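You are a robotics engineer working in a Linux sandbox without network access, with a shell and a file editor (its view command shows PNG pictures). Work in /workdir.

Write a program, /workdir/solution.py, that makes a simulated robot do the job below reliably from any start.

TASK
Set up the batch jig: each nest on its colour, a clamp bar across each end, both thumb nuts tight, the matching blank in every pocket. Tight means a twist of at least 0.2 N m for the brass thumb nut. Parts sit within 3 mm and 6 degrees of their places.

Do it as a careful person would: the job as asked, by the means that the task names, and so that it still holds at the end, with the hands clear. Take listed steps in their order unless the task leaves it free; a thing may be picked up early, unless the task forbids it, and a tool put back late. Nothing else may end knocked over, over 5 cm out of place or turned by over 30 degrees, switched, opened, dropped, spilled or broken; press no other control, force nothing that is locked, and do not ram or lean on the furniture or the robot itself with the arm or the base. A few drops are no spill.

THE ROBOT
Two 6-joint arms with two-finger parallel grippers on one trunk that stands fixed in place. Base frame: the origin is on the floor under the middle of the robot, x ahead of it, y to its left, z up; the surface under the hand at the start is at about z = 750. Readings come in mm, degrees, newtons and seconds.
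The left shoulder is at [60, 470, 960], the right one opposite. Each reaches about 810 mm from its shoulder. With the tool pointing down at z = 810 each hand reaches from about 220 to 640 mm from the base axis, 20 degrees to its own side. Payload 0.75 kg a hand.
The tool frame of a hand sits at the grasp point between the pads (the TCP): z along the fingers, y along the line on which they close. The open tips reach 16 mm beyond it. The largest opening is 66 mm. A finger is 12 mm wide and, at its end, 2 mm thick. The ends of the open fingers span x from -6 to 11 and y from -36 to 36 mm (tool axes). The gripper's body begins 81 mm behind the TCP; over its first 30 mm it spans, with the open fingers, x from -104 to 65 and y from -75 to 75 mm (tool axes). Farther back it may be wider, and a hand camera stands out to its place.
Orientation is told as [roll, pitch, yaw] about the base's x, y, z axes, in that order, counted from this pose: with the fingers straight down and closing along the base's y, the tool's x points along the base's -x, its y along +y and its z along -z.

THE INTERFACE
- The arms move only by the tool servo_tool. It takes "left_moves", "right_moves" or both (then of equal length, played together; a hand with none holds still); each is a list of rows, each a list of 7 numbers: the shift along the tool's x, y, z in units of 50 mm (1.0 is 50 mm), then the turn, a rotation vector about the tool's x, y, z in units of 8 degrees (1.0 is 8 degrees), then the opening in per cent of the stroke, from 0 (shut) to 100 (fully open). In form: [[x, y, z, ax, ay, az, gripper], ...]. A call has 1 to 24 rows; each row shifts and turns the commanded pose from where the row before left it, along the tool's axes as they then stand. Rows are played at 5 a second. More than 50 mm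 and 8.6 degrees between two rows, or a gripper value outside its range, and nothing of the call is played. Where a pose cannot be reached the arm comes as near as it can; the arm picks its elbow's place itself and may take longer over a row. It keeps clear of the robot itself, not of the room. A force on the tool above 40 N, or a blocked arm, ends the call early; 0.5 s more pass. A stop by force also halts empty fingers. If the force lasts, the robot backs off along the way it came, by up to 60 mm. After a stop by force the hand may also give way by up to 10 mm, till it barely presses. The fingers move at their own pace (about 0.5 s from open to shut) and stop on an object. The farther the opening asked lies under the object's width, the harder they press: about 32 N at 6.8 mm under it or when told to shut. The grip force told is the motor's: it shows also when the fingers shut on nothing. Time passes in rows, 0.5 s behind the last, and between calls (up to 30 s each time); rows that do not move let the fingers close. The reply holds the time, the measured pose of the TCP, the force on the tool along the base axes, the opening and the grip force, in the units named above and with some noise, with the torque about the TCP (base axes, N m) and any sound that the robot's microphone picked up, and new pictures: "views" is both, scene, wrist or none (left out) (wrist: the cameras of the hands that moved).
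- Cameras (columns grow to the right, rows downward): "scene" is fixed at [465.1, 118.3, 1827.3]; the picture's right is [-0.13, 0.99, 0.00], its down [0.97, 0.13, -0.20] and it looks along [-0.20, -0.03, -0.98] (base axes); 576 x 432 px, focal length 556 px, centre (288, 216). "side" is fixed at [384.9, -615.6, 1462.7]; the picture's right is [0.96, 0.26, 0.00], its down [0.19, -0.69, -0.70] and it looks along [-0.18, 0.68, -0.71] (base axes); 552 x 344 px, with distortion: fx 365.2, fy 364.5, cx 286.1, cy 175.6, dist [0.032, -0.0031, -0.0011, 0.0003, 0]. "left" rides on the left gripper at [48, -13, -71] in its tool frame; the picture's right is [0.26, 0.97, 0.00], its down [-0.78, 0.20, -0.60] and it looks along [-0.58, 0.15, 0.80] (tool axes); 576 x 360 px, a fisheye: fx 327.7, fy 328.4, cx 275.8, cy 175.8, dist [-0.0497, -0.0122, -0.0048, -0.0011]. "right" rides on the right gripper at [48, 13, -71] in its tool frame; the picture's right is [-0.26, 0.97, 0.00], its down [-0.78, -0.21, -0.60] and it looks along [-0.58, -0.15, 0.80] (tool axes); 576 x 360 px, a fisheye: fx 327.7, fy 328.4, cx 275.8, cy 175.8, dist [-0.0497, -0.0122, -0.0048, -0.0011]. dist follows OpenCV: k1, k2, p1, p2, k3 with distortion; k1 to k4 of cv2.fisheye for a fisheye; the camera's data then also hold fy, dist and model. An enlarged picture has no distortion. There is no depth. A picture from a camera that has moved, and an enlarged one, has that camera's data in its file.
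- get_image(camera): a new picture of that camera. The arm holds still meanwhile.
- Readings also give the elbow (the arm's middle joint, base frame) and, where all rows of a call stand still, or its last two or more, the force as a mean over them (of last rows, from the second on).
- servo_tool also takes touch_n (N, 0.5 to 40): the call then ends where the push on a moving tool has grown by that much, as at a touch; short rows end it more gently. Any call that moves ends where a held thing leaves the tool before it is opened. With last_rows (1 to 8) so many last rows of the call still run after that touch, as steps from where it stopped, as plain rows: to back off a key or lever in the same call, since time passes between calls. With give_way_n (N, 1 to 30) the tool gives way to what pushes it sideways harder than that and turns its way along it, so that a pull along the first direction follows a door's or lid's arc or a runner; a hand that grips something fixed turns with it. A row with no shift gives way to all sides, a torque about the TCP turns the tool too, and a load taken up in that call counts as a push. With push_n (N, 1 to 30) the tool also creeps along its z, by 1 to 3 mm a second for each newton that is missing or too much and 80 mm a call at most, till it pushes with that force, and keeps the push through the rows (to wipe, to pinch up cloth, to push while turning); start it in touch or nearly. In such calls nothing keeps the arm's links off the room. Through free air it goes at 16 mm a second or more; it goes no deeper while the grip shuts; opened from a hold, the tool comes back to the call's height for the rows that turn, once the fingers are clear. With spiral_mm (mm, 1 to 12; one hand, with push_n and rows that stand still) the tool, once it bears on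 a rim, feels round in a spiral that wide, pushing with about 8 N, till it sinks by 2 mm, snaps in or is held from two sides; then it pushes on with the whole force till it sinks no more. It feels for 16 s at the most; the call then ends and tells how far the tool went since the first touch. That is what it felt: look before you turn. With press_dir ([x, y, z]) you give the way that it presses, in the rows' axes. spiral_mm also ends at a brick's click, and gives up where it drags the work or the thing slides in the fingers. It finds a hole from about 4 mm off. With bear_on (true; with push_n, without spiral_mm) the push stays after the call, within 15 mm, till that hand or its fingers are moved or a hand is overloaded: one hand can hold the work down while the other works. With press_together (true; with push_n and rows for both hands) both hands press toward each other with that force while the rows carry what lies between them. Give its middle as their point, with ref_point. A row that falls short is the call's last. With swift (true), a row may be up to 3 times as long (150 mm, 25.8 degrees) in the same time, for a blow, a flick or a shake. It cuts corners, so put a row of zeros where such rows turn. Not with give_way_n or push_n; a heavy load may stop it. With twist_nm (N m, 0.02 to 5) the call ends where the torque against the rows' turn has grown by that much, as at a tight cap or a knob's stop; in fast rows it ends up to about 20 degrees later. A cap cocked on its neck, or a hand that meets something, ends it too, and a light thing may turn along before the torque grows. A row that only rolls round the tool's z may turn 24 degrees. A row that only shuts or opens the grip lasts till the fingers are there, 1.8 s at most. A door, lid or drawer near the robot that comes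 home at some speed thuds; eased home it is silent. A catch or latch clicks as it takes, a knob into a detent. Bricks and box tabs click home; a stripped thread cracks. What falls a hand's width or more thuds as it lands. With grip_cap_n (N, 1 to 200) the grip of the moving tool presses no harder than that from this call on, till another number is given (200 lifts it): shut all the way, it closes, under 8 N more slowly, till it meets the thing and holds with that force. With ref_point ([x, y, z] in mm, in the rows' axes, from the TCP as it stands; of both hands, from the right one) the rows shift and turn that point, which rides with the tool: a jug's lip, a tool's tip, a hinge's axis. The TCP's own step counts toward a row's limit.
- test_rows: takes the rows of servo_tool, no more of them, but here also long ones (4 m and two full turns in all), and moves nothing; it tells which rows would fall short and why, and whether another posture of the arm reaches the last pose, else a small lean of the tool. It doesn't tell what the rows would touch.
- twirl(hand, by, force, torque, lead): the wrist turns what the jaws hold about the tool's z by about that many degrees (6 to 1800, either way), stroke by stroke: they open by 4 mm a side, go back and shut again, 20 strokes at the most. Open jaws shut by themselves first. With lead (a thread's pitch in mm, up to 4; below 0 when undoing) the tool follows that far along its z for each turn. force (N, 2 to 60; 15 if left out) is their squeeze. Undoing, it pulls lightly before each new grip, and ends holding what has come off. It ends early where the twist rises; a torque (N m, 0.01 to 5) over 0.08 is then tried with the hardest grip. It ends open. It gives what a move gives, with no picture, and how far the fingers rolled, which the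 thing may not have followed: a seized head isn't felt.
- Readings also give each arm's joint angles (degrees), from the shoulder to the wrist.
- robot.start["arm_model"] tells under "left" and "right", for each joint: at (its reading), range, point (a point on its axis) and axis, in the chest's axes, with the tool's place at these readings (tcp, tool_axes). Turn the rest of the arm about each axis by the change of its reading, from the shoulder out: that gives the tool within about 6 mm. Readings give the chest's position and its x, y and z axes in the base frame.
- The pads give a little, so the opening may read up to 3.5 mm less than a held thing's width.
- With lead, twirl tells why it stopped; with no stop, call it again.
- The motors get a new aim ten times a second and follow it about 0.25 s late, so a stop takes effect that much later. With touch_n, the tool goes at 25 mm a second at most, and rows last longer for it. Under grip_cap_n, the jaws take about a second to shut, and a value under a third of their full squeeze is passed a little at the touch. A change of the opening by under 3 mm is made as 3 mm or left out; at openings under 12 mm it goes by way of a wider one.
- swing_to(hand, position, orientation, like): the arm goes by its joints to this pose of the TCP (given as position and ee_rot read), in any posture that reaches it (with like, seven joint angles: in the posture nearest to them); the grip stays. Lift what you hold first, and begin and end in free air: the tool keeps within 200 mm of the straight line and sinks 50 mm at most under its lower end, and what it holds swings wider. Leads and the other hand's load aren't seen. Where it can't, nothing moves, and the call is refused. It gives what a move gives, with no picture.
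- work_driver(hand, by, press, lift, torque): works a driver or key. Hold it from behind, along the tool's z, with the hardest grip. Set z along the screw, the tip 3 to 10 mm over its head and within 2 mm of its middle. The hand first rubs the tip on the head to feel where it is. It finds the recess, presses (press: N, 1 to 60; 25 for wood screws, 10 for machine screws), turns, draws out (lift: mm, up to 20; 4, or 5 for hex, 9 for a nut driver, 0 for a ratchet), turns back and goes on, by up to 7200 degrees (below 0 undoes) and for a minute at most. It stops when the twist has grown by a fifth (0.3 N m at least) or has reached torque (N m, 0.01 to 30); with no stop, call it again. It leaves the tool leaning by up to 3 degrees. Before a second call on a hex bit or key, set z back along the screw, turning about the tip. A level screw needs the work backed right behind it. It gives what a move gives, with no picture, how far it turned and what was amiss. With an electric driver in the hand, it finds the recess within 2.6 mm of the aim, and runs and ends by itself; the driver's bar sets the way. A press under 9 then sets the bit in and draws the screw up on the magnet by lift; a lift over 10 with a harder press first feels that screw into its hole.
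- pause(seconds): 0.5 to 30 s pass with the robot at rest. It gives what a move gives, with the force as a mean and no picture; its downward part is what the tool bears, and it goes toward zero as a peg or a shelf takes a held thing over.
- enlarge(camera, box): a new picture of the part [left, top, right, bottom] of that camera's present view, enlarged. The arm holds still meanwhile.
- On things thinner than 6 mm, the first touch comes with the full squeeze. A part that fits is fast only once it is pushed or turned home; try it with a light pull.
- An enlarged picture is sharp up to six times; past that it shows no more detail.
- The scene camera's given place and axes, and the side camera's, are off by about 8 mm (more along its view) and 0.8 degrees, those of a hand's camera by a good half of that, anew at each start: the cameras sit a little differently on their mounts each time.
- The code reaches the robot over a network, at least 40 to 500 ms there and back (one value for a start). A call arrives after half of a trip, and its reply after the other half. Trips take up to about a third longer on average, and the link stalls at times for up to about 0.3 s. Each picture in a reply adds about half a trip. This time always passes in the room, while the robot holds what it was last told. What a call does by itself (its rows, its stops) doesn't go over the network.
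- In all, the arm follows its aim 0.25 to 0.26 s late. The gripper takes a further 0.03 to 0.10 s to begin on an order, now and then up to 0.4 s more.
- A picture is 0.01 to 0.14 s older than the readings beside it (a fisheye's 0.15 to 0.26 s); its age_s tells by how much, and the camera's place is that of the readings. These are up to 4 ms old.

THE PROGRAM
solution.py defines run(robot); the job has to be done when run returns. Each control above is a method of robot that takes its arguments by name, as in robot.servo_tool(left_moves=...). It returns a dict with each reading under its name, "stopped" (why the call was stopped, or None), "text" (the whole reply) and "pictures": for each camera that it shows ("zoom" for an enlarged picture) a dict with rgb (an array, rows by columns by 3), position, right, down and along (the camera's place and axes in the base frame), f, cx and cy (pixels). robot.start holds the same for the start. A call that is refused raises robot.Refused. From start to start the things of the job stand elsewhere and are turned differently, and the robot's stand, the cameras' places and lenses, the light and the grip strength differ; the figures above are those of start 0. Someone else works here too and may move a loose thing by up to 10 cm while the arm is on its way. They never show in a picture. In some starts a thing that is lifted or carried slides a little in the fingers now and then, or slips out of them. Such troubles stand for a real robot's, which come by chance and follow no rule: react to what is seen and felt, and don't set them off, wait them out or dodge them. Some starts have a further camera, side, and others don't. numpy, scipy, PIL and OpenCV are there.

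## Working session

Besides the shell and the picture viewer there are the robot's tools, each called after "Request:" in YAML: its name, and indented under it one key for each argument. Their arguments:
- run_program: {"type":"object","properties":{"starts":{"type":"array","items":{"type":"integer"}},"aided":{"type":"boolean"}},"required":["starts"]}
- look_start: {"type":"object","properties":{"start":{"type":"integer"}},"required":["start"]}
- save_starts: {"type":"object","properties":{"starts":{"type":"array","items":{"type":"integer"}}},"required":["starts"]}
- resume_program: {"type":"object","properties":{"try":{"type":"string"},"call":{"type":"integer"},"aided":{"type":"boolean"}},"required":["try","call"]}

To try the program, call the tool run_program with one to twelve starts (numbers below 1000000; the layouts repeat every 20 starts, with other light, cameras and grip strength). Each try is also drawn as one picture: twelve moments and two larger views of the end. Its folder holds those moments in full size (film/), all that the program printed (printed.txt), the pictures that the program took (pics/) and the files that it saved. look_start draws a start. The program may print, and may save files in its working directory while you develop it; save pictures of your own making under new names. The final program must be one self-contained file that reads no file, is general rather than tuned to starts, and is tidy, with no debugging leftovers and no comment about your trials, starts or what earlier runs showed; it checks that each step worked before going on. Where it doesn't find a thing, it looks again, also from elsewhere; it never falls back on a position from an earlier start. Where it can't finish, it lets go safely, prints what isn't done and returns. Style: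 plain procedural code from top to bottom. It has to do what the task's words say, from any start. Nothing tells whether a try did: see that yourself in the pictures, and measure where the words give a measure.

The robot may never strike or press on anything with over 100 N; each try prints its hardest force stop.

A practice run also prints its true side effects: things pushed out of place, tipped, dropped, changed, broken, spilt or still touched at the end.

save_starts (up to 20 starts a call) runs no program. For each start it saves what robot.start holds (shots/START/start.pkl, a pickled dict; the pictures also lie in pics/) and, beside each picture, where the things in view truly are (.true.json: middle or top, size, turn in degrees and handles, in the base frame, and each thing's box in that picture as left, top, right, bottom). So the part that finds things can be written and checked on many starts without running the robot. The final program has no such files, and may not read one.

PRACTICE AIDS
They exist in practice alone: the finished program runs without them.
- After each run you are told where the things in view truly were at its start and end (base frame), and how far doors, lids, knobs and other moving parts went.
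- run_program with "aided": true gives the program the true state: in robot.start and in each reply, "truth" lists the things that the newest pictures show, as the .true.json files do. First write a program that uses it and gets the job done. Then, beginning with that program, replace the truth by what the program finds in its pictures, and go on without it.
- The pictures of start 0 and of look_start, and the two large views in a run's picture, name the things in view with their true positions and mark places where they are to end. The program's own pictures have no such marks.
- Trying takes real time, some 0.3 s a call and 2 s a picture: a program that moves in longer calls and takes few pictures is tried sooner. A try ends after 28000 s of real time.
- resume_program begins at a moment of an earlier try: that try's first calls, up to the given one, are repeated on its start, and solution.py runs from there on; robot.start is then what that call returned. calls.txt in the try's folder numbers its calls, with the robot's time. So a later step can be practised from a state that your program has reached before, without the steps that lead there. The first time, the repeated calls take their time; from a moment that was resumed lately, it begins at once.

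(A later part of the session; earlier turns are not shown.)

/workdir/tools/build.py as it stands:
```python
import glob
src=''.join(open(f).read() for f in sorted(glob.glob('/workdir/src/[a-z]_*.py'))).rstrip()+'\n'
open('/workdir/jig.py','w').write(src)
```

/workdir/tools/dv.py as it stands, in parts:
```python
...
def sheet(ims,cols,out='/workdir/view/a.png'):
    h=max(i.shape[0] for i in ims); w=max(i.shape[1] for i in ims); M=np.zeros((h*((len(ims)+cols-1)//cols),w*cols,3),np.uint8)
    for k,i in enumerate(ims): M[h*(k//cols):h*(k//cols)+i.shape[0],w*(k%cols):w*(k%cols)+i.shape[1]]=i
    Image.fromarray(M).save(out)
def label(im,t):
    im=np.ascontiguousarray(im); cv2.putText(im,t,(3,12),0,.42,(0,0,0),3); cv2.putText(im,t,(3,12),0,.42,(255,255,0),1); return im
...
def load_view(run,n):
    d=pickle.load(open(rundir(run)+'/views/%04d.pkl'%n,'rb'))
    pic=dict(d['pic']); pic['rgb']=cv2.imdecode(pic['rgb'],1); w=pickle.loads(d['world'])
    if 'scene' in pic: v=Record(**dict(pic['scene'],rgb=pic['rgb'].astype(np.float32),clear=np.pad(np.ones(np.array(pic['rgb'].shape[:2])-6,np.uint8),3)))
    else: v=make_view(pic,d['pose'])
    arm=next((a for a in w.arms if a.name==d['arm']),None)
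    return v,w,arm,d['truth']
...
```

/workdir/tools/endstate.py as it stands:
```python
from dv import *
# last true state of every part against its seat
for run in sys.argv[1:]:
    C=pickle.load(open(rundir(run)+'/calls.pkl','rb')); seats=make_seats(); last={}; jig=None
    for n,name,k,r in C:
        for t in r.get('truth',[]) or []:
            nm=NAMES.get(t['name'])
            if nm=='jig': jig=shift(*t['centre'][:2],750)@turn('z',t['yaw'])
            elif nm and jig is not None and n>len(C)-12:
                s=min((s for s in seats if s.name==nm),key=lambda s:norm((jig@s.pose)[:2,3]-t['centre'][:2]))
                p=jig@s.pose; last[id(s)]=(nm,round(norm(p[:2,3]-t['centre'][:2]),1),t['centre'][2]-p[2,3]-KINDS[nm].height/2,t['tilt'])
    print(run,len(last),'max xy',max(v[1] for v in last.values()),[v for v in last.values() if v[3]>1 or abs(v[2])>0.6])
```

```bash
cd /workdir; for r in runs/034_*; do echo "== $r"; python tools/endstate.py $(basename $r) 2>&1 | sed 's/np.float64//g'; grep -E "TROUBLE|STOPPED|REFUSED|SOUND|PRINT|Traceback" $r/log.txt | cut -c1-170 | head -14; done
```

```text
== runs/034_start300
034_start300 15 max xy 1.4 []
 335  502.1     STOPPED servo_tool stopped in row 16 (left hand): the torque grew by the amount asked; the commanded pose is now the measured one
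 445  707.2     STOPPED servo_tool stopped in row 17 (left hand): the torque grew by the amount asked; the commanded pose is now the measured one
 504  774.9     TROUBLE in locate : the cube is not where it was
 504  774.9 PRINT Looking again: the cube is not where it was
 915 1308.6 PRINT The jig is set up.
== runs/034_start301
034_start301 15 max xy 1.0 [('seal', (1.0), (1.0), 1), ('seal', (0.0), (1.0), 6)]
 366  503.1     STOPPED servo_tool stopped in row 18 (left hand): the torque grew by the amount asked; the commanded pose is now the measured one
 476  683.8     STOPPED servo_tool stopped in row 18 (left hand): the torque grew by the amount asked; the commanded pose is now the measured one
 773 1020.6         STOPPED servo_tool stopped in row 3 (right hand): it sank and bears again, or is held from two sides; the commanded pose is now the measured one
 886 1160.6 PRINT The jig is set up.
== runs/034_start302
034_start302 15 max xy 1.4 [('seal', (0.0), (1.0), 2)]
 281  351.9       STOPPED swing_to stopped (left hand): the held thing left the tool; the commanded pose is now the measured one
 281  351.9       TROUBLE in swing : the left arm was stopped (left hand): the held thing left the tool; the commanded pose is now the measured one
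 281  351.9 PRINT Looking again: the left arm was stopped (left hand): the held thing left the tool; the commanded pose is now the measured one
 402  562.2     STOPPED servo_tool stopped in row 19 (left hand): the torque grew by the amount asked; the commanded pose is now the measured one
 524  762.5     STOPPED servo_tool stopped in row 17 (left hand): the torque grew by the amount asked; the commanded pose is now the measured one
 554  796.4       REFUSED swing_to {'hand': 'left', 'position': [537.6, 145.3, 902.9], 'orientation': [-3.1, 16.9, 88.7], 'like': [29.7, 41.5, 0.0, 58.4, 14.2, 69.7, 115.
 554  796.4         REFUSED swing_to {'hand': 'left', 'position': [520.0, 79.9, 872.1], 'orientation': [1.3, -12.9, -57.2], 'like': [39.4, 48.2, 0.0, 51.2, 2.9, 67.9, -18
 901 1229.9       STOPPED swing_to stopped (left hand): the held thing left the tool; the commanded pose is now the measured one
 901 1229.9       TROUBLE in swing : the left arm was stopped (left hand): the held thing left the tool; the commanded pose is now the measured one
 901 1229.9 PRINT Looking again: the left arm was stopped (left hand): the held thing left the tool; the commanded pose is now the measured one
 943 1280.2     TROUBLE in locate : the cube is not where it was
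 943 1280.2 PRINT Looking again: the cube is not where it was
1037 1395.2 PRINT The jig is set up.
== runs/034_start304
034_start304 15 max xy 1.4 []
 198  254.8         STOPPED servo_tool stopped in row 1 (left hand): the held thing left the tool; the commanded pose is now the measured one
 198  254.8       TROUBLE in glide : the left arm was stopped in row 1 (left hand): the held thing left the tool; the commanded pose is now the measured one
 198  254.8 PRINT Looking again: the left arm was stopped in row 1 (left hand): the held thing left the tool; the commanded pose is now the measured one
 288  350.5     TROUBLE in locate : the bar is not where it was
 288  350.5 PRINT Looking again: the bar is not where it was
 372  446.1   TROUBLE in insert : the bar does not sit in its place
 372  446.1 PRINT Looking again: the bar does not sit in its place
 408  489.7         STOPPED servo_tool stopped in row 1 (right hand): the held thing left the tool; the commanded pose is now the measured one
 408  489.7       TROUBLE in glide : the right arm was stopped in row 1 (right hand): the held thing left the tool; the commanded pose is now the measured one
 408  489.7 PRINT Looking again: the right arm was stopped in row 1 (right hand): the held thing left the tool; the commanded pose is now the measured one
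 519  674.7     STOPPED servo_tool stopped in row 18 (left hand): the torque grew by the amount asked; the commanded pose is now the measured one
 619  837.0     STOPPED servo_tool stopped in row 18 (left hand): the torque grew by the amount asked; the commanded pose is now the measured one
 706  936.7         STOPPED servo_tool stopped in row 3 (left hand): it sank and bears again, or is held from two sides; the commanded pose is now the measured one
 988 1251.2         STOPPED servo_tool stopped in row 3 (left hand): it sank and bears again, or is held from two sides; the commanded pose is now the measured one
== runs/034_start305
034_start305 15 max xy 1.0 [('seal', (0.0), (1.0), 4), ('seal', (0.0), (3.0), 1)]
  84  111.2       REFUSED swing_to {'hand': 'left', 'position': [588.6, 117.2, 870.1], 'orientation': [-2.5, 29.6, 89.8], 'like': [26.0, 55.7, 0.0, 41.3, 27.1, 69.0, 109.
  85  113.8         REFUSED swing_to {'hand': 'left', 'position': [588.6, 117.2, 870.1], 'orientation': [-2.5, 29.6, 89.8], 'like': [26.0, 55.7, 0.0, 41.3, 27.1, 69.0, 10
 284  322.0     STOPPED swing_to stopped (left hand): the held thing left the tool; the commanded pose is now the measured one
 284  322.0     TROUBLE in swing : the left arm was stopped (left hand): the held thing left the tool; the commanded pose is now the measured one
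 284  322.0 PRINT Looking again: the left arm was stopped (left hand): the held thing left the tool; the commanded pose is now the measured one
 525  617.2     STOPPED servo_tool stopped in row 7 (right hand): the torque grew by the amount asked; the commanded pose is now the measured one
 654  804.0     STOPPED servo_tool stopped in row 18 (left hand): the torque grew by the amount asked; the commanded pose is now the measured one
 746  900.0         STOPPED servo_tool stopped in row 3 (right hand): it sank and bears again, or is held from two sides; the commanded pose is now the measured one
 879 1036.3       REFUSED swing_to {'hand': 'left', 'position': [533.0, 34.4, 884.7], 'orientation': [2.3, 25.0, -178.5], 'like': [47.9, 55.0, 0.0, 38.5, -18.4, 68.9, -12
 880 1038.9         REFUSED swing_to {'hand': 'left', 'position': [533.0, 34.4, 884.7], 'orientation': [2.3, 25.0, -178.5], 'like': [47.9, 55.0, 0.0, 38.5, -18.4, 68.9, -
 913 1069.9       REFUSED swing_to {'hand': 'left', 'position': [543.4, 90.5, 868.2], 'orientation': [-2.7, 16.7, 90.7], 'like': [34.3, 52.7, 0.0, 44.0, 12.7, 71.7, 122.6
 914 1072.8         REFUSED swing_to {'hand': 'left', 'position': [543.4, 90.5, 868.2], 'orientation': [-2.7, 16.7, 90.7], 'like': [34.3, 52.7, 0.0, 44.0, 12.7, 71.7, 122
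1175 1342.7         STOPPED servo_tool stopped in row 3 (right hand): it sank and bears again, or is held from two sides; the commanded pose is now the measured one
1192 1365.6 PRINT The jig is set up.
== runs/034_start306
034_start306 15 max xy 1.2 [('seal', (0.6), (0.0), 2), ('seal', (0.4), (1.0), 6)]
 237  264.8   TROUBLE in plan : no bar can be found and brought to its place
 237  264.8 PRINT Looking again: no bar can be found and brought to its place
 289  323.0       REFUSED swing_to {'hand': 'left', 'position': [555.3, 142.7, 880.1], 'orientation': [0.2, 11.4, 95.9], 'like': [30.3, 51.2, 0.0, 43.8, 9.5, 78.5, 124.9]
 422  521.2     STOPPED servo_tool stopped in row 13 (left hand): the torque grew by the amount asked; the commanded pose is now the measured one
 513  680.9     STOPPED servo_tool stopped in row 17 (left hand): the torque grew by the amount asked; the commanded pose is now the measured one
 723  905.3   TROUBLE in pick : something is in the way of the fingers at the cube
 723  905.3 PRINT Looking again: something is in the way of the fingers at the cube
 810 1000.0         STOPPED servo_tool stopped in row 3 (right hand): it sank and bears again, or is held from two sides; the commanded pose is now the measured one
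 951 1154.1     TROUBLE in locate : the hexagon is not where it was
 951 1154.1 PRINT Looking again: the hexagon is not where it was
1037 1241.7     TROUBLE in locate : the hexagon is not where it was
1037 1241.7 PRINT Looking again: the hexagon is not where it was
1091 1300.5 PRINT The jig is set up.
== runs/034_start307
034_start307 15 max xy 1.0 []
  67   99.3     TROUBLE in calibrate : the right hand camera does not find the jig
  67   99.3 PRINT Looking again: the right hand camera does not find the jig
 338  441.8       STOPPED swing_to stopped (right hand): the force on the tool passed its limit at 40 N (the readings are from after the stop); the commanded pose is now 
 338  441.8       TROUBLE in swing : the right arm was stopped (right hand): the force on the tool passed its limit at 40 N (the readings are from after the stop); the co
 338  441.8 PRINT Looking again: the right arm was stopped (right hand): the force on the tool passed its limit at 40 N (the readings are from after the stop); the comman
 435  617.0     STOPPED servo_tool stopped in row 18 (left hand): the torque grew by the amount asked; the commanded pose is now the measured one
 533  788.0     STOPPED servo_tool stopped in row 16 (right hand): the torque grew by the amount asked; the commanded pose is now the measured one
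 942 1276.4 PRINT The jig is set up.
== runs/034_start309
034_start309 10 max xy 457.6 [('seal', (457.6), (-14.0), 0), ('seal', (90.7), (-14.0), 180), ('cube', (169.2), (-14.0), 0), ('hexagon', (215.6), (-14.0), 0), ('nut', (293.2), (-31.5), 90)]
 374  426.5   TROUBLE in insert : the nut does not sit in its place
 374  426.5 PRINT Looking again: the nut does not sit in its place
 482  582.1     TROUBLE in locate : the nut is not where it was
 482  582.1 PRINT Looking again: the nut is not where it was
 654  843.1     STOPPED servo_tool stopped in row 17 (left hand): the torque grew by the amount asked; the commanded pose is now the measured one
 679  870.1     TROUBLE in locate : the nut is not where it was
 679  870.1 PRINT Looking again: the nut is not where it was
 776  993.3     TROUBLE in locate : the nut is not where it was
 776  993.3 PRINT Looking again: the nut is not where it was
 945 1214.9     TROUBLE in locate : the hexagon is not where it was
 945 1214.9 PRINT Looking again: the hexagon is not where it was
1046 1343.2     TROUBLE in locate : the nut is not where it was
1046 1343.2 PRINT Looking again: the nut is not where it was
1144 1471.9     TROUBLE in locate : the nut is not where it was
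== runs/034_start310
034_start310 15 max xy 1.0 [('seal', (0.0), (1.0), 4)]
  67   97.1       REFUSED swing_to {'hand': 'right', 'position': [179.5, -539.7, 1065.7], 'orientation': [-0.0, -1.7, -30.0], 'like': [-30.3, -43.6, 0.0, 124.6, -0.0, 97.
 178  232.9     TROUBLE in locate : the bar is not where it was
 178  232.9 PRINT Looking again: the bar is not where it was
 350  506.8     STOPPED servo_tool stopped in row 17 (left hand): the torque grew by the amount asked; the commanded pose is now the measured one
 440  671.3     STOPPED servo_tool stopped in row 19 (right hand): the torque grew by the amount asked; the commanded pose is now the measured one
 686  984.2         STOPPED servo_tool stopped in row 3 (right hand): it sank and bears again, or is held from two sides; the commanded pose is now the measured one
 709 1012.3       REFUSED swing_to {'hand': 'right', 'position': [392.9, 78.0, 905.6], 'orientation': [-2.2, 24.0, -93.2], 'like': [54.2, 52.9, 0.0, 38.3, 15.5, 70.2, 144
 841 1178.8         STOPPED servo_tool stopped in row 3 (right hand): it sank and bears again, or is held from two sides; the commanded pose is now the measured one
 858 1205.2 PRINT The jig is set up.
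== runs/034_start313
034_start313 15 max xy 1.0 [('seal', (0.0), (0.0), 2)]
 358  547.9     STOPPED servo_tool stopped in row 16 (left hand): the torque grew by the amount asked; the commanded pose is now the measured one
 476  760.2     STOPPED servo_tool stopped in row 18 (left hand): the torque grew by the amount asked; the commanded pose is now the measured one
 607  928.8         STOPPED servo_tool stopped in row 3 (left hand): it sank and bears again, or is held from two sides; the commanded pose is now the measured one
 641  980.7         STOPPED servo_tool stopped in row 3 (left hand): it sank and bears again, or is held from two sides; the commanded pose is now the measured one
 856 1266.9   TROUBLE in insert : the cube does not sit in its place
 856 1266.9 PRINT Looking again: the cube does not sit in its place
 925 1372.7         STOPPED servo_tool stopped in row 3 (right hand): it sank and bears again, or is held from two sides; the commanded pose is now the measured one
 942 1400.4 PRINT The jig is set up.
== runs/034_start315
034_start315 15 max xy 1.4 [('seal', (1.4), (1.0), 1)]
 149  191.4         STOPPED servo_tool stopped in row 6 (left hand): the held thing left the tool; the commanded pose is now the measured one
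 149  191.4       TROUBLE in glide : the left arm was stopped in row 6 (left hand): the held thing left the tool; the commanded pose is now the measured one
 149  191.4 PRINT Looking again: the left arm was stopped in row 6 (left hand): the held thing left the tool; the commanded pose is now the measured one
 391  532.1     STOPPED servo_tool stopped in row 17 (left hand): the torque grew by the amount asked; the commanded pose is now the measured one
 407  550.2       REFUSED swing_to {'hand': 'left', 'position': [179.6, 540.1, 1065.5], 'orientation': [0.0, -1.6, 30.1], 'like': [-30.4, -43.5, 0.0, 124.6, -0.0, 97.3, -
 508  727.5     STOPPED servo_tool stopped in row 18 (left hand): the torque grew by the amount asked; the commanded pose is now the measured one
 768 1028.5       REFUSED swing_to {'hand': 'left', 'position': [445.4, 128.6, 903.3], 'orientation': [2.2, 24.2, -106.7], 'like': [49.7, 44.2, 0.0, 55.1, -21.4, 92.4, -5
 788 1057.0         STOPPED servo_tool stopped in row 3 (left hand): it sank and bears again, or is held from two sides; the commanded pose is now the measured one
 935 1230.7     STOPPED swing_to stopped (left hand): the held thing left the tool; the commanded pose is now the measured one
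 935 1230.7     TROUBLE in swing : the left arm was stopped (left hand): the held thing left the tool; the commanded pose is now the measured one
 935 1230.7 PRINT Looking again: the left arm was stopped (left hand): the held thing left the tool; the commanded pose is now the measured one
 995 1305.4 PRINT The jig is set up.
== runs/034_start319
034_start319 15 max xy 1.0 [('seal', (1.0), (1.0), 2)]
 177  206.6   TROUBLE in pick : the fingers missed the blue nest
 177  206.6 PRINT Looking again: the fingers missed the blue nest
 419  528.5     STOPPED servo_tool stopped in row 18 (left hand): the torque grew by the amount asked; the commanded pose is now the measured one
 513  682.9     STOPPED servo_tool stopped in row 18 (right hand): the torque grew by the amount asked; the commanded pose is now the measured one
 907 1094.9 PRINT The jig is set up.
```

```bash
cd /workdir; cat tools/seg.sh; awk '$1>=335 && $1<=500' runs/034_start309/log.txt | cut -c1-230 | head -120
```

```text
#!/bin/bash
# seg.sh run from to
awk -v a=$2 -v b=$3 '$1+0>=a && $1+0<=b && $1 ~ /^[0-9]+$/' /workdir/runs/$1/log.txt | cut -c1-${4:-220}
 336  387.4   find_jig -> reach 0 share 0.75 n 678 moved [ 0.4  -0.04  0.2  -0.24 -0.02 -0.14] 
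 336  387.4   seat_sighting -> bar score 0.78 share 0.80 lie [-0.42 -0.49  1.59  0.03  0.98  0.09] IN true [490.0, 224.0] z774.0 yaw 0.0 tilt 0 
 336  387.4 insert -> done (21 calls 0.4s)
 336  387.4 plan  
 336  387.4 plan -> nut SEAT [84.  0.] cost 1.77 | ('right', 29, 0) q [50. 58. 46.  5. 46. -9.] 
 336  387.4 pick nut [470.7 -86.1 750. ] h107.0 t0.0 ('right', 29, 0) q [ 33.  54.  63.  32.  58. -86.]
 343  396.9   locate -> True [470.6 -85.9 751.3] h107.0 t0.4 true [492.0, -77.0] z750.0 yaw -45.0 tilt 0 
 348  401.8   approach -> miss [ 0.37  0.27 -0.66  0.05  0.05 -0.01] 
 349  402.7   lower -> short -2.02 drift [-1.57 -0.29] F [-0.7, -0.3, 1.1] 
 352  405.6 pick -> True gap 24.8 (16 calls 0.1s)
 352  405.6 insert  
 353  407.7     glide -> 7 rows, off [ 0.1 -1.6  2.6  0.6 -0.8 -0.8] gap 24.8 
 356  409.8   measure_hold -> change [-0.5  -0.2   0.13 -0.25  0.59 -0.05] share 0.80 gap 24.8 true [492.0, 54.0] z832.0 yaw -92.0 tilt 1 
 356  409.8   find_jig -> reach 0 share 0.83 n 1071 moved [ 0.87 -1.1  -0.37 -0.56  0.1  -0.08] 
 359  413.2   approach -> miss [ 0.65 -0.03 -0.22 -0.09  0.13  0.09] 
 361  414.3   measure_hold -> change [ 0.29 -0.03 -0.12 -0.04 -0.14  0.04] share 0.77 gap 24.8 true [489.0, 56.0] z797.0 yaw -92.0 tilt 0 
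 361  414.3   find_jig -> reach 0 share 0.79 n 830 moved [ 0.05  0.06  0.12  0.22  0.1  -0.09] 
 361  414.3   sideways -> 1.15 [ 0.22  1.16 12.77  0.21  0.09  0.1 ] 
 365  418.5   approach -> miss [ 0.13  1.32  0.18 -0.22 -0.01  0.02] 
 367  419.6   measure_hold -> change [ 0.02 -0.01  0.02  0.02 -0.02  0.01] share 0.74 gap 24.8 true [489.0, 55.0] z794.0 yaw -92.0 tilt 0 
 367  419.6   find_jig -> reach 0 share 0.77 n 822 moved [-0.07  0.27  0.2   0.03  0.04 -0.09] 
 367  419.6   sideways -> 1.29 [-1.23  0.54 10.43  0.08  0.34  0.  ] 
 368  421.1   lower -> short 4.14 drift [1.73 0.68] F [-4.8, -6.4, 5.8] 
 369  422.5   swing -> q5 34 M 0.06 at [471.3  37.5 816.1] gap 24.5 F [0.0, -2.1, 4.4] 
 374  426.5   find_jig -> reach 0 share 0.81 n 965 moved [-0.56  0.04 -0.46 -0.05  0.06  0.04] 
 374  426.5   seat_sighting -> nut score 0.09 share 0.23 lie [ 1.93 -1.01 12.14  1.54 -1.19 -0.17] OUT true [394.0, -221.0] z744.0 yaw -133.0 tilt 90 
 374  426.5   TROUBLE in insert : the nut does not sit in its place
 374  426.5 PRINT Looking again: the nut does not sit in its place
 378  431.5 survey  
 393  446.1     seat_sighting -> nut score 0.11 share 0.26 lie [ 0.71 -0.16  9.52  2.59 -0.69  0.81] IN true [394.0, -221.0] z744.0 yaw -133.0 tilt 90 
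 393  446.1   look_closer -> [472.36  46.84 750.  ] [] 
 398  454.4   look_closer -> [ 372.78 -230.15  750.02] ['nut 0.82 [ 363. -259.]', 'nut 0.50 [ 379. -233.]', 'nut 0.83 [ 362. -257.]', 'nut 0.82 [ 362. -257.]', 'nut 0.50 [ 365. -172.]', 'nut 0.50 [ 365. -172.]'] 
 403  462.5   look_closer -> [371.21  64.96 750.  ] ['nut 0.52 [338. 121.]', 'nut 0.56 [335. 112.]', 'nut 0.54 [336. 118.]'] 
 408  470.9   look_closer -> [496.21 -55.04 750.  ] [] 
 413  479.5     seat_sighting -> nut score 0.12 share 0.28 lie [ 0.78 -0.2   0.01 -0.93  0.67 -0.27] IN true [394.0, -221.0] z744.0 yaw -133.0 tilt 90 
 413  479.5   look_closer -> [496.21 184.96 750.  ] [] 
 418  487.8   look_closer -> [371.21 -55.04 750.  ] [] 
 423  496.3   look_closer -> [371.21 184.96 750.  ] ['nut 0.62 [339. 117.]', 'nut 0.65 [335. 127.]', 'nut 0.56 [337. 121.]'] 
 428  504.6   look_closer -> [ 496.21 -175.04  750.  ] [] 
 432  509.5   look_closer -> [ 371.21 -175.04  750.  ] ['nut 0.85 [ 363. -260.]', 'nut 0.54 [ 375. -232.]', 'nut 0.53 [ 378. -166.]', 'nut 0.60 [ 370. -228.]', 'nut 0.56 [ 373. -226.]', 'nut 0.85 [ 361. -258.]', 'nut 0.59 [ 370. -
 437  517.6     seat_sighting -> nut score 0.00 share 0.00 lie [0. 0. 0. 0. 0. 0.] IN true [394.0, -221.0] z744.0 yaw -133.0 tilt 90 
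 437  517.6   look_closer -> [496.21 304.96 750.  ] [] 
 441  522.6   look_closer -> [371.21 304.96 750.  ] [] 
 446  530.3   look_closer -> [ 496.21 -295.04  750.  ] [] 
 450  535.2   look_closer -> [ 371.21 -295.04  750.  ] ['nut 0.78 [ 363. -258.]', 'nut 0.57 [ 378. -228.]', 'nut 0.77 [ 361. -259.]', 'nut 0.59 [ 362. -257.]'] 
 455  542.9   look_closer -> [496.21 424.96 750.  ] [] 
 459  547.8   look_closer -> [371.21 424.96 750.  ] [] 
 464  555.4   look_closer -> [ 496.21 -415.04  750.  ] [] 
 468  560.4   look_closer -> [ 371.21 -415.04  750.  ] ['nut 0.53 [ 380. -369.]', 'nut 0.50 [ 281. -481.]', 'nut 0.51 [ 282. -474.]', 'nut 0.52 [ 368. -376.]', 'nut 0.50 [ 374. -372.]', 'nut 0.51 [ 368. -376.]'] 
 473  568.0   look_closer -> [496.21 544.96 750.  ] [] 
 477  572.8   look_closer -> [371.21 544.96 750.  ] [] 
 477  572.8 survey -> jig [468.1 132.3 750. ] h-89.9 t0.0 true [490.0, 140.0] z750.0 yaw -90.0 tilt 0
 477  572.8 plan  
 477  572.8 plan -> nut STAGE [453.1 -85.  750. ] h45.0 t0.0 cost 0.11 | ('right', 0, 0) q [44. 58. 51. -1. 70.  4.] 
 477  572.8 pick nut [ 370.3 -228.4  762.2] h104.8 t8.5 ('right', 0, 0) q [ 41.  32. 100.  -9.  53. -54.]
 482  582.1     TROUBLE in locate : the nut is not where it was
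 482  582.1 PRINT Looking again: the nut is not where it was
 488  589.0 survey  
```

```bash
cd /workdir; cat > tools/an56.py <<'EOF'
from dv import *
run='034_start309'; ims=[]
for n in (367,374,398,432,450,482):
    v,w,arm,truth=load_view(run,n)
    ims.append(label(np.clip(v.rgb,0,255).astype(np.uint8),str(n)))
sheet(ims,2)
EOF
python tools/an56.py; for r in runs/032_* runs/034_* runs/029_* runs/026_*; do grep -A22 "plan -> nut SEAT" $r/log.txt | grep -E "plan -> nut|sideways|lower|swing|seat_sighting" | awk -v r=$(basename $r) '/plan ->/{printf "\n%s %s %s%s ", r,$1,$12,$13} /sideways/{sw=$5} /lower/{lo=lo" "$6} /seat_sighting/{printf " sw %s lo%s | %s", sw, lo, substr($0,index($0,"score"),70); lo=""}'; done 2>/dev/null | cut -c1-200
```

```text
032_start11 358 ('right',8, 
032_start11 553 ('left',8,  sw 0.27 lo -0.36 2.57 -0.32 3.86 | score 0.85 share 0.87 lie [ 0.29  0.06  7.53 -0.06  0.11  0.1 ] IN tru sw 0.27 lo | score 0.82 share 0.83 lie [-0.29 -0.07  8.27 -0.32  0
032_start12 329 ('right',-8,  sw 0.60 lo -0.44 3.40 | score 0.84 share 0.86 lie [-0.25  0.02  7.02  0.29  0.8  -0.35] IN tru sw 0.60 lo | score 0.80 share 0.81 lie [-0.02  0.16  7.49  0.16 -0.41 -0.3 
032_start12 441 ('left',-8,  sw 0.46 lo -3.41 3.75 | score 0.65 share 0.66 lie [ 0.32 -0.21  8.27  0.18 -0.33 -0.4 ] IN tru sw 0.46 lo | score 0.80 share 0.82 lie [-0.53 -0.53  9.08 -0.54  0.7   0.48]
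032_start14 254 ('right',16,  sw 0.76 lo -0.24 2.61 | score 0.84 share 0.85 lie [-0.21  1.2   5.8   0.4   0.35 -0.59] IN tru sw 0.76 lo | score 0.85 share 0.87 lie [-0.05 -0.01  8.14  0.08 -0.    0.41
032_start14 365 ('left',0,  sw 0.88 lo 0.33 2.41 | score 0.85 share 0.86 lie [-0.32  0.21  8.64 -0.21  0.74 -0.35] IN tru
032_start16 337 ('left',23,  sw 0.55 lo -1.29 3.15 | score 0.86 share 0.88 lie [-0.46 -0.37  7.53 -0.9   0.99 -0.03] IN tru sw 0.55 lo | score 0.78 share 0.79 lie [-0.25 -0.61  9.54 -0.1   0.56  0.37]
032_start16 421 ('right',29, 
032_start16 485 ('left',0, 
032_start17 255 ('right',16,  sw 0.98 lo 0.72 3.03 | score 0.81 share 0.82 lie [ 1.11  0.21  5.66  0.93 -0.29  0.4 ] IN tru sw 0.98 lo | score 0.82 share 0.83 lie [ 0.59 -0.35  6.22 -0.21 -0.3  -0.07]
032_start17 340 ('right',-8,  sw 0.48 lo 0.23 3.23 | score 0.82 share 0.83 lie [-0.32  0.26  7.87  0.66  0.36 -0.44] IN tru sw 0.48 lo | score 0.81 share 0.83 lie [-0.73  0.57  9.71  0.54  0.9  -0.05]
032_start5 333 ('right',16, 
032_start5 562 ('left',16,  sw 0.45 lo -0.84 2.56 -0.44 4.10 | score 0.89 share 0.90 lie [ 0.34 -0.14  7.76  0.37  0.1  -0.18] IN tru sw 0.45 lo | score 0.84 share 0.86 lie [-0.38 -0.29  9.44 -0.    0
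034_start300 276 ('left',0,  sw 0.91 lo 0.70 3.64 | score 0.83 share 0.85 lie [-0.4   0.31  7.27 -0.5  -0.14 -0.36] IN tru sw 0.91 lo | score 0.86 share 0.87 lie [-0.29 -0.1   7.78 -0.53  0.51  0.33] 
034_start300 377 ('left',0,  sw 0.84 lo -0.11 2.97 | score 0.87 share 0.89 lie [-0.38  0.01  8.34 -0.29  0.46 -0.09] IN tru sw 0.84 lo | score 0.83 share 0.85 lie [-0.14  0.5   7.08  0.1   0.6  -0.2 ]
034_start301 295 ('left',-23,  sw 0.64 lo 0.78 1.80 | score 0.76 share 0.78 lie [-0.35 -0.12  6.83 -0.14  0.02 -1.4 ] IN tru sw 0.64 lo | score 0.76 share 0.77 lie [-0.32 -0.45  9.09 -0.13  0.55  0.01
034_start301 385 ('right',23, 
034_start301 392 ('right',23,  sw 0.72 lo 0.27 2.47 | score 0.86 share 0.87 lie [-0.01  1.02  6.03 -0.32 -0.48 -0.09] IN tru
034_start302 330 ('left',-8,  sw 0.76 lo -0.90 3.03 | score 0.80 share 0.82 lie [-0.39 -0.11  7.94  0.25  0.93  0.17] IN tru
034_start302 442 ('left',0,  sw 0.78 lo -0.89 1.79 | score 0.77 share 0.79 lie [-0.24 -0.05  7.79 -0.16  0.46  0.75] IN tru
034_start304 450 ('left',0,  sw 0.45 lo 0.44 4.23 | score 0.76 share 0.77 lie [ 0.11 -0.16  7.44 -0.49  0.74 -0.14] IN tru
034_start304 537 ('right',0, 
034_start304 544 ('right',0,  sw 0.75 lo -0.49 3.35 | score 0.84 share 0.86 lie [ 0.06  0.47  7.06  0.15 -0.04  0.27] IN tru
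034_start305 333 ('right',16,  sw 0.13 lo 0.13 2.76 | score 0.87 share 0.89 lie [-0.37  0.63  7.32  0.47 -0.11  0.01] IN tru
034_start305 563 ('left',8,  sw 0.87 lo -0.26 3.67 | score 0.81 share 0.82 lie [ 0.08  0.23  7.3   0.38  0.67 -0.24] IN tru
034_start306 337 ('left',8,  sw 0.68 lo 0.11 2.73 | score 0.79 share 0.80 lie [ 0.25  0.29  7.57 -0.03  0.27  0.07] IN tru
034_start306 439 ('right',23,  sw 0.68 lo 0.26 3.06 | score 0.84 share 0.86 lie [0.77 0.53 6.44 0.29 0.27 0.68] IN true [385 sw 0.68 lo | score 0.78 share 0.80 lie [-0.25  0.51  8.67  0.73  0.63  0.18
034_start307 314 ('right',-8, 
034_start307 368 ('left',0,  sw 0.71 lo 0.49 2.76 -0.64 3.57 | score 0.84 share 0.85 lie [-0.05  0.64  7.97 -0.02  0.56 -0.38] IN tru sw 0.71 lo | score 0.79 share 0.81 lie [-0.15  0.31  7.74  0.41  0
034_start307 451 ('right',0,  sw 0.68 lo 0.35 1.99 | score 0.81 share 0.83 lie [ 0.21  0.22  7.46  0.08 -0.4  -0.2 ] IN tru
034_start309 336 ('right',29,  sw 1.29 lo -2.02 4.14 | score 0.09 share 0.23 lie [ 1.93 -1.01 12.14  1.54 -1.19 -0.17] OUT tr
034_start309 574 ('right',-29,  sw 0.46 lo 0.47 3.12 | score 0.68 share 0.74 lie [ 0.2   0.6   8.41  2.31  0.14 -0.26] IN tru sw 0.46 lo | score 0.86 share 0.87 lie [-0.06 -0.24  8.31 -0.08  0.01  0.1
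034_start309 1300 ('left',-8, 
034_start310 280 ('left',8,  sw 0.44 lo -0.59 2.93 | score 0.83 share 0.84 lie [ 0.02 -0.2   7.65 -0.27  0.6   0.12] IN tru sw 0.44 lo | score 0.81 share 0.83 lie [-0.49 -0.28  8.94 -0.09  0.98 -0.01]
034_start310 370 ('right',0,  sw 0.93 lo 1.12 2.18 | score 0.83 share 0.84 lie [-0.21  0.19  6.87 -0.45  0.36  0.01] IN tru sw 0.93 lo | score 0.79 share 0.80 lie [-0.83  0.54  5.67  0.    0.02 -0.24]
034_start313 272 ('right',8,  sw 0.68 lo 0.09 1.87 | score 0.79 share 0.81 lie [-0.02  0.5   6.59 -0.02 -0.11 -0.23] IN tru sw 0.68 lo | score 0.84 share 0.85 lie [ 0.16  0.2   7.   -0.17 -0.07 -0.06]
034_start313 407 ('left',0,  sw 0.68 lo 0.09 2.56 | score 0.84 share 0.85 lie [-0.73 -0.51  9.02 -0.19  0.69 -0.54] IN tru sw 0.68 lo | score 0.82 share 0.84 lie [-0.31 -0.03  8.16  0.22  0.85  0.17] 
034_start315 324 ('left',0,  sw 0.58 lo -0.47 3.10 | score 0.80 share 0.81 lie [ 0.01 -0.51  9.08  0.15  0.49 -0.16] IN tru sw 0.58 lo | score 0.83 share 0.85 lie [-0.5  -0.18  8.83  0.42  0.98  0.34]
034_start315 431 ('left',0,  sw 0.55 lo -3.13 3.30 | score 0.83 share 0.85 lie [-0.86 -0.11  7.84 -0.34  0.54  0.  ] IN tru
034_start319 336 ('right',29, 
034_start319 434 ('right',0,  sw 1.00 lo -0.06 4.51 0.11 3.49 | score 0.87 share 0.89 lie [-0.09 -0.56  8.05  0.45  0.33 -0.26] IN tru sw 1.00 lo | score 0.79 share 0.80 lie [ 0.08 -0.13  8.14 -0.22  
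029_start11 293 ('right',8,  sw 0.79 lo -0.52 2.16 | score 0.80 share 0.81 lie [ 0.15  0.63  6.69 -0.17  0.6   0.27] IN tru
029_start11 415 ('left',0,  sw 0.80 lo -0.44 2.73 | score 0.77 share 0.79 lie [-0.62  0.31  5.96 -0.3   0.9  -0.25] IN tru sw 0.80 lo | score 0.80 share 0.81 lie [-0.18 -0.75  6.43 -0.59  0.91  0.01] 
029_start13 294 ('right',8,  sw 0.87 lo 0.72 2.88 | score 0.83 share 0.85 lie [ 0.1  -0.19  7.26  0.27  0.12 -0.19] IN tru
029_start13 416 ('left',0,  sw 0.56 lo -0.31 2.92 | score 0.83 share 0.84 lie [ 0.23 -0.19  7.42  0.16  0.48 -0.34] IN tru sw 0.56 lo | score 0.82 share 0.84 lie [ 0.08 -0.48  6.82 -0.01  0.23 -0.09] 
029_start15 283 ('left',0,  sw 1.01 lo 0.44 2.30 | score 0.77 share 0.79 lie [-0.51  0.12  7.8   0.08  0.71 -0.09] IN tru sw 1.01 lo | score 0.71 share 0.72 lie [-0.44  0.53  5.94 -0.28  0.05 -0.83] I
029_start15 394 ('left',0,  sw 0.86 lo -0.81 3.00 | score 0.78 share 0.79 lie [-0.9  -0.43  8.97 -0.04  0.51 -0.27] IN tru sw 0.86 lo | score 0.77 share 0.78 lie [-0.55 -0.54  9.16 -0.55  0.73 -0.15] 
029_start17 372 ('right',16,  sw 0.31 lo 0.39 2.21 | score 0.81 share 0.82 lie [ 1.11  0.46  5.29  0.45 -0.12  0.28] IN tru
029_start17 526 ('right',-8,  sw 0.49 lo -0.55 2.45 | score 0.82 share 0.83 lie [ 0.11 -0.26  7.5   1.07  0.31  0.58] IN tru sw 0.49 lo | score 0.81 share 0.82 lie [ 1.09  1.    4.98  0.42 -0.43  0.52
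029_start18 279 ('left',0,  sw 0.78 lo 0.00 3.44 | score 0.85 share 0.86 lie [-0.81  0.57  8.41  0.07  0.08 -0.1 ] IN tru sw 0.78 lo | score 0.79 share 0.80 lie [-0.62  0.32  7.69  0.63  1.52 -0.09] I
029_start18 383 ('left',0,  sw 0.78 lo -0.47 4.08 | score 0.79 share 0.83 lie [-0.71  0.46  8.59  0.15  1.09  0.16] IN tru sw 0.78 lo | score 0.83 share 0.85 lie [-0.67 -0.01  8.66 -0.    0.72  0.18] 
029_start19 275 ('right',0,  sw 0.27 lo -0.19 3.00 | score 0.76 share 0.77 lie [-0.26 -0.21  7.02 -0.    0.16  0.37] IN tru
029_start19 378 ('right',35,  sw 0.57 lo -0.67 2.88 | score 0.82 share 0.83 lie [-0.01  0.86  6.96 -0.3  -0.02 -0.39] IN tru sw 0.57 lo | score 0.72 share 0.73 lie [-0.9   0.35  5.52  0.07  0.4   0.35
029_start5 540 ('right',16, 
029_start5 1134 ('left',8,  sw 0.88 lo -0.34 2.80 0.45 2.74 | score 0.83 share 0.85 lie [ 0.33  0.37  7.69  0.29  0.04 -0.54] IN tru sw 0.88 lo | score 0.74 share 0.75 lie [-0.27 -0.01  6.75  0.22  0.
026_start10 302 rightlean 
026_start10 506 rightlean 
026_start10 719 leftlean 
026_start10 1078 rightlean 
026_start10 1227 rightlean 
026_start10 1314 rightlean 
026_start10 1401 rightlean 
026_start10 1488 rightlean 
026_start2 320 leftlean 
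026_start3 320 leftlean 
026_start4 302 rightlean 
026_start6 412 rightlean 
026_start6 549 rightlean 
026_start7 262 rightlean 
026_start7 431 rightlean 
026_start9 363 rightlean 
026_start9 410 leftlean 
```

View /workdir/view/a.png

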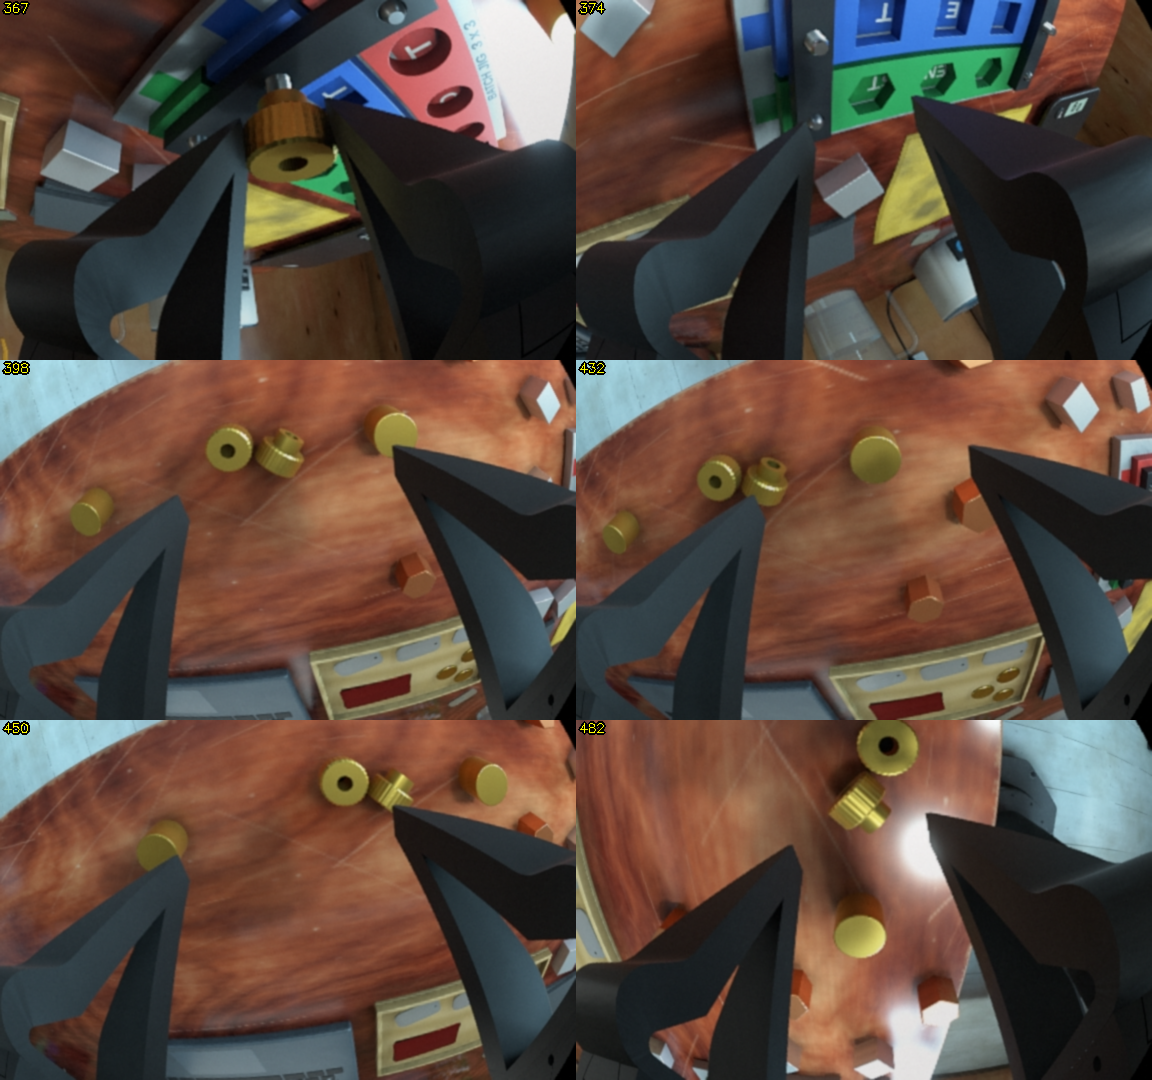

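```bash
cd /workdir; tools/seg.sh 034_start307 10 110 200 | grep -v "^ *[0-9]* *[0-9.]* *$" | head -30; echo ....; tools/seg.sh 034_start307 312 372 220
```

```text
  41   57.0     adjust_arm -> [3.07 1.68 8.01 2.89] 
  41   57.0     adjust_arm -> [4.49 5.95 3.44 2.9  8.1  5.51 2.74 3.84] 
  41   57.0     adjust_arm -> [4.38 4.86 3.54 2.88 7.33 5.1  2.82 3.75] 
  41   57.0   calibrate -> left off [-0.78 -0.12 -0.15  4.78  1.21 -3.05] base [-0.74  9.07  1.13] mount [-6.74  4.08  1.72  0.05 -0.21 -0.1 ] (25 calls 5.6s)
  67   99.3     adjust_arm -> [11.01  5.77 29.57  9.99  9.81 11.04  8.47 12.19] 
  67   99.3     adjust_arm -> [10.86  5.74 29.64  9.95  9.84 10.85  8.81 12.07] 
  67   99.3     adjust_arm -> [ 8.21  5.59  9.03 10.92 10.32  5.73 10.22  9.74] 
  67   99.3     TROUBLE in calibrate : the right hand camera does not find the jig
  67   99.3 PRINT Looking again: the right hand camera does not find the jig
  71  110.1 survey  
 107  156.8     adjust_arm -> [2.41 3.88 2.84 3.29 2.13 3.52 2.2 ] 
 107  156.8     adjust_arm -> [ 2.78  9.07 26.91  2.72 19.8   2.05  4.18  3.31] 
 107  156.8     adjust_arm -> [2.59 1.31 3.91 2.97 2.72 1.99 3.07 2.07] 
 107  156.8   calibrate -> right off [-0.1   0.08  0.51 -1.59  1.73  0.9 ] base [-6.63  4.86  1.07] mount [-0.82  0.74  8.52  0.27 -0.35  0.92] (25 calls 5.3s)
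....
 314  410.9   find_jig -> reach 0 share 0.70 n 885 moved [-0.09  0.23 -0.19 -0.11  0.02 -0.01] 
 314  410.9   seat_sighting -> bar score 0.67 share 0.69 lie [-1.63 -1.16 -2.61 -0.74  1.   -0.27] IN true [440.0, 124.0] z774.0 yaw 0.0 tilt 0 
 314  410.9 insert -> done (20 calls 0.6s)
 314  410.9 plan  
 314  410.9 plan -> nut SEAT [84.  0.] cost 0.18 | ('right', -8, 0) q [ 51.  58.  41.  -5.  83. -55.] 
 314  410.9 pick nut [ 300.  -256.2  750. ] h47.3 t0.0 ('right', -8, 0) q [ 41.  23. 119.   0.  43.  -6.]
 321  421.2   locate -> True [ 300.2 -256.2  749.3] h47.3 t0.1 true [314.0, -258.0] z750.0 yaw -172.0 tilt 0 
 324  424.9   approach -> miss [-0.53 -0.38 -0.01  0.28 -0.05  0.18] 
 325  426.0   lower -> short 0.49 drift [-1.05  0.15] F [0.5, 0.9, 1.5] 
 328  429.3 pick -> True gap 24.6 (14 calls 0.1s)
 328  429.3 insert  
 329  432.3     glide -> 11 rows, off [-0.2 -0.2  0.7  0.4 -0.3  0.4] gap 24.6 
 332  434.6   measure_hold -> change [-0.06 -0.09  0.5   0.13  0.02 -0.06] share 0.73 gap 24.6 true [441.0, -46.0] z829.0 yaw -116.0 tilt 1 
 332  434.6   find_jig -> reach 0 share 0.74 n 1195 moved [ 0.16 -1.72 -0.37 -0.22  0.04 -0.37] 
 335  438.5   approach -> miss [ 0.59  0.2   1.02 -0.15 -0.1  -0.29] 
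 337  439.8   measure_hold -> change [ 0.79 -0.07 -3.36 -0.6  -0.14 -0.04] share 0.74 gap 24.3 true [439.0, -44.0] z792.0 yaw -120.0 tilt 1 
 337  439.8   find_jig -> reach 0 share 0.74 n 1108 moved [ 0.72 -1.77 -0.15 -0.09  0.12 -1.15] 
 337  439.8   sideways -> 2.82 [ 0.52 -2.76  9.16 -0.47  0.    0.22] 
 338  441.8       STOPPED swing_to stopped (right hand): the force on the tool passed its limit at 40 N (the readings are from after the stop); the commanded pose is now the measured one
 338  441.8       TROUBLE in swing : the right arm was stopped (right hand): the force on the tool passed its limit at 40 N (the readings are from after the stop); the commanded pose is now the measured one
 338  441.8 PRINT Looking again: the right arm was stopped (right hand): the force on the tool passed its limit at 40 N (the readings are from after the stop); the commanded pose is now the measured one
 342  446.4 set_aside  
 342  446.4   put_down  
 343  448.6       glide -> 6 rows, off [ 0.1  1.2 -0.6  0.   0.2 -0.1] gap 24.3 
 345  450.6     approach -> miss [ 0.2   0.12 -0.2   0.01 -0.17 -0.12] 
 346  451.6     lower -> short 2.76 drift [-0.42 -0.42] F [-0.1, -0.8, 7.5] 
 349  454.9   put_down -> done 
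 353  459.6 survey  
 368  475.3   look_closer -> [304.37  -3.41 750.  ] ['nut 0.82 [305.  -4.]', 'nut 0.84 [304.  -3.]', 'nut 0.63 [307.  -3.]', 'nut 0.83 [304.  -3.]', 'nut 0.63 [307.  -2.]', 'nut 0.66 [300.  -3.]'] 
 368  475.3 survey -> jig [427.1  39.2 750. ] h-91.3 t0.0 true [438.0, 39.0] z750.0 yaw -91.0 tilt 0
 368  475.3 plan  
 368  475.3 plan -> nut SEAT [-84.   0.] cost 0.08 | ('left', 0, 0) q [45. 41. 74. -5. 63. 16.] 
 368  475.3 pick nut [304.   -3.2 750. ] h-42.4 t0.0 ('left', 0, 0) q [64. 51. 65. -5. 63. 24.]
```

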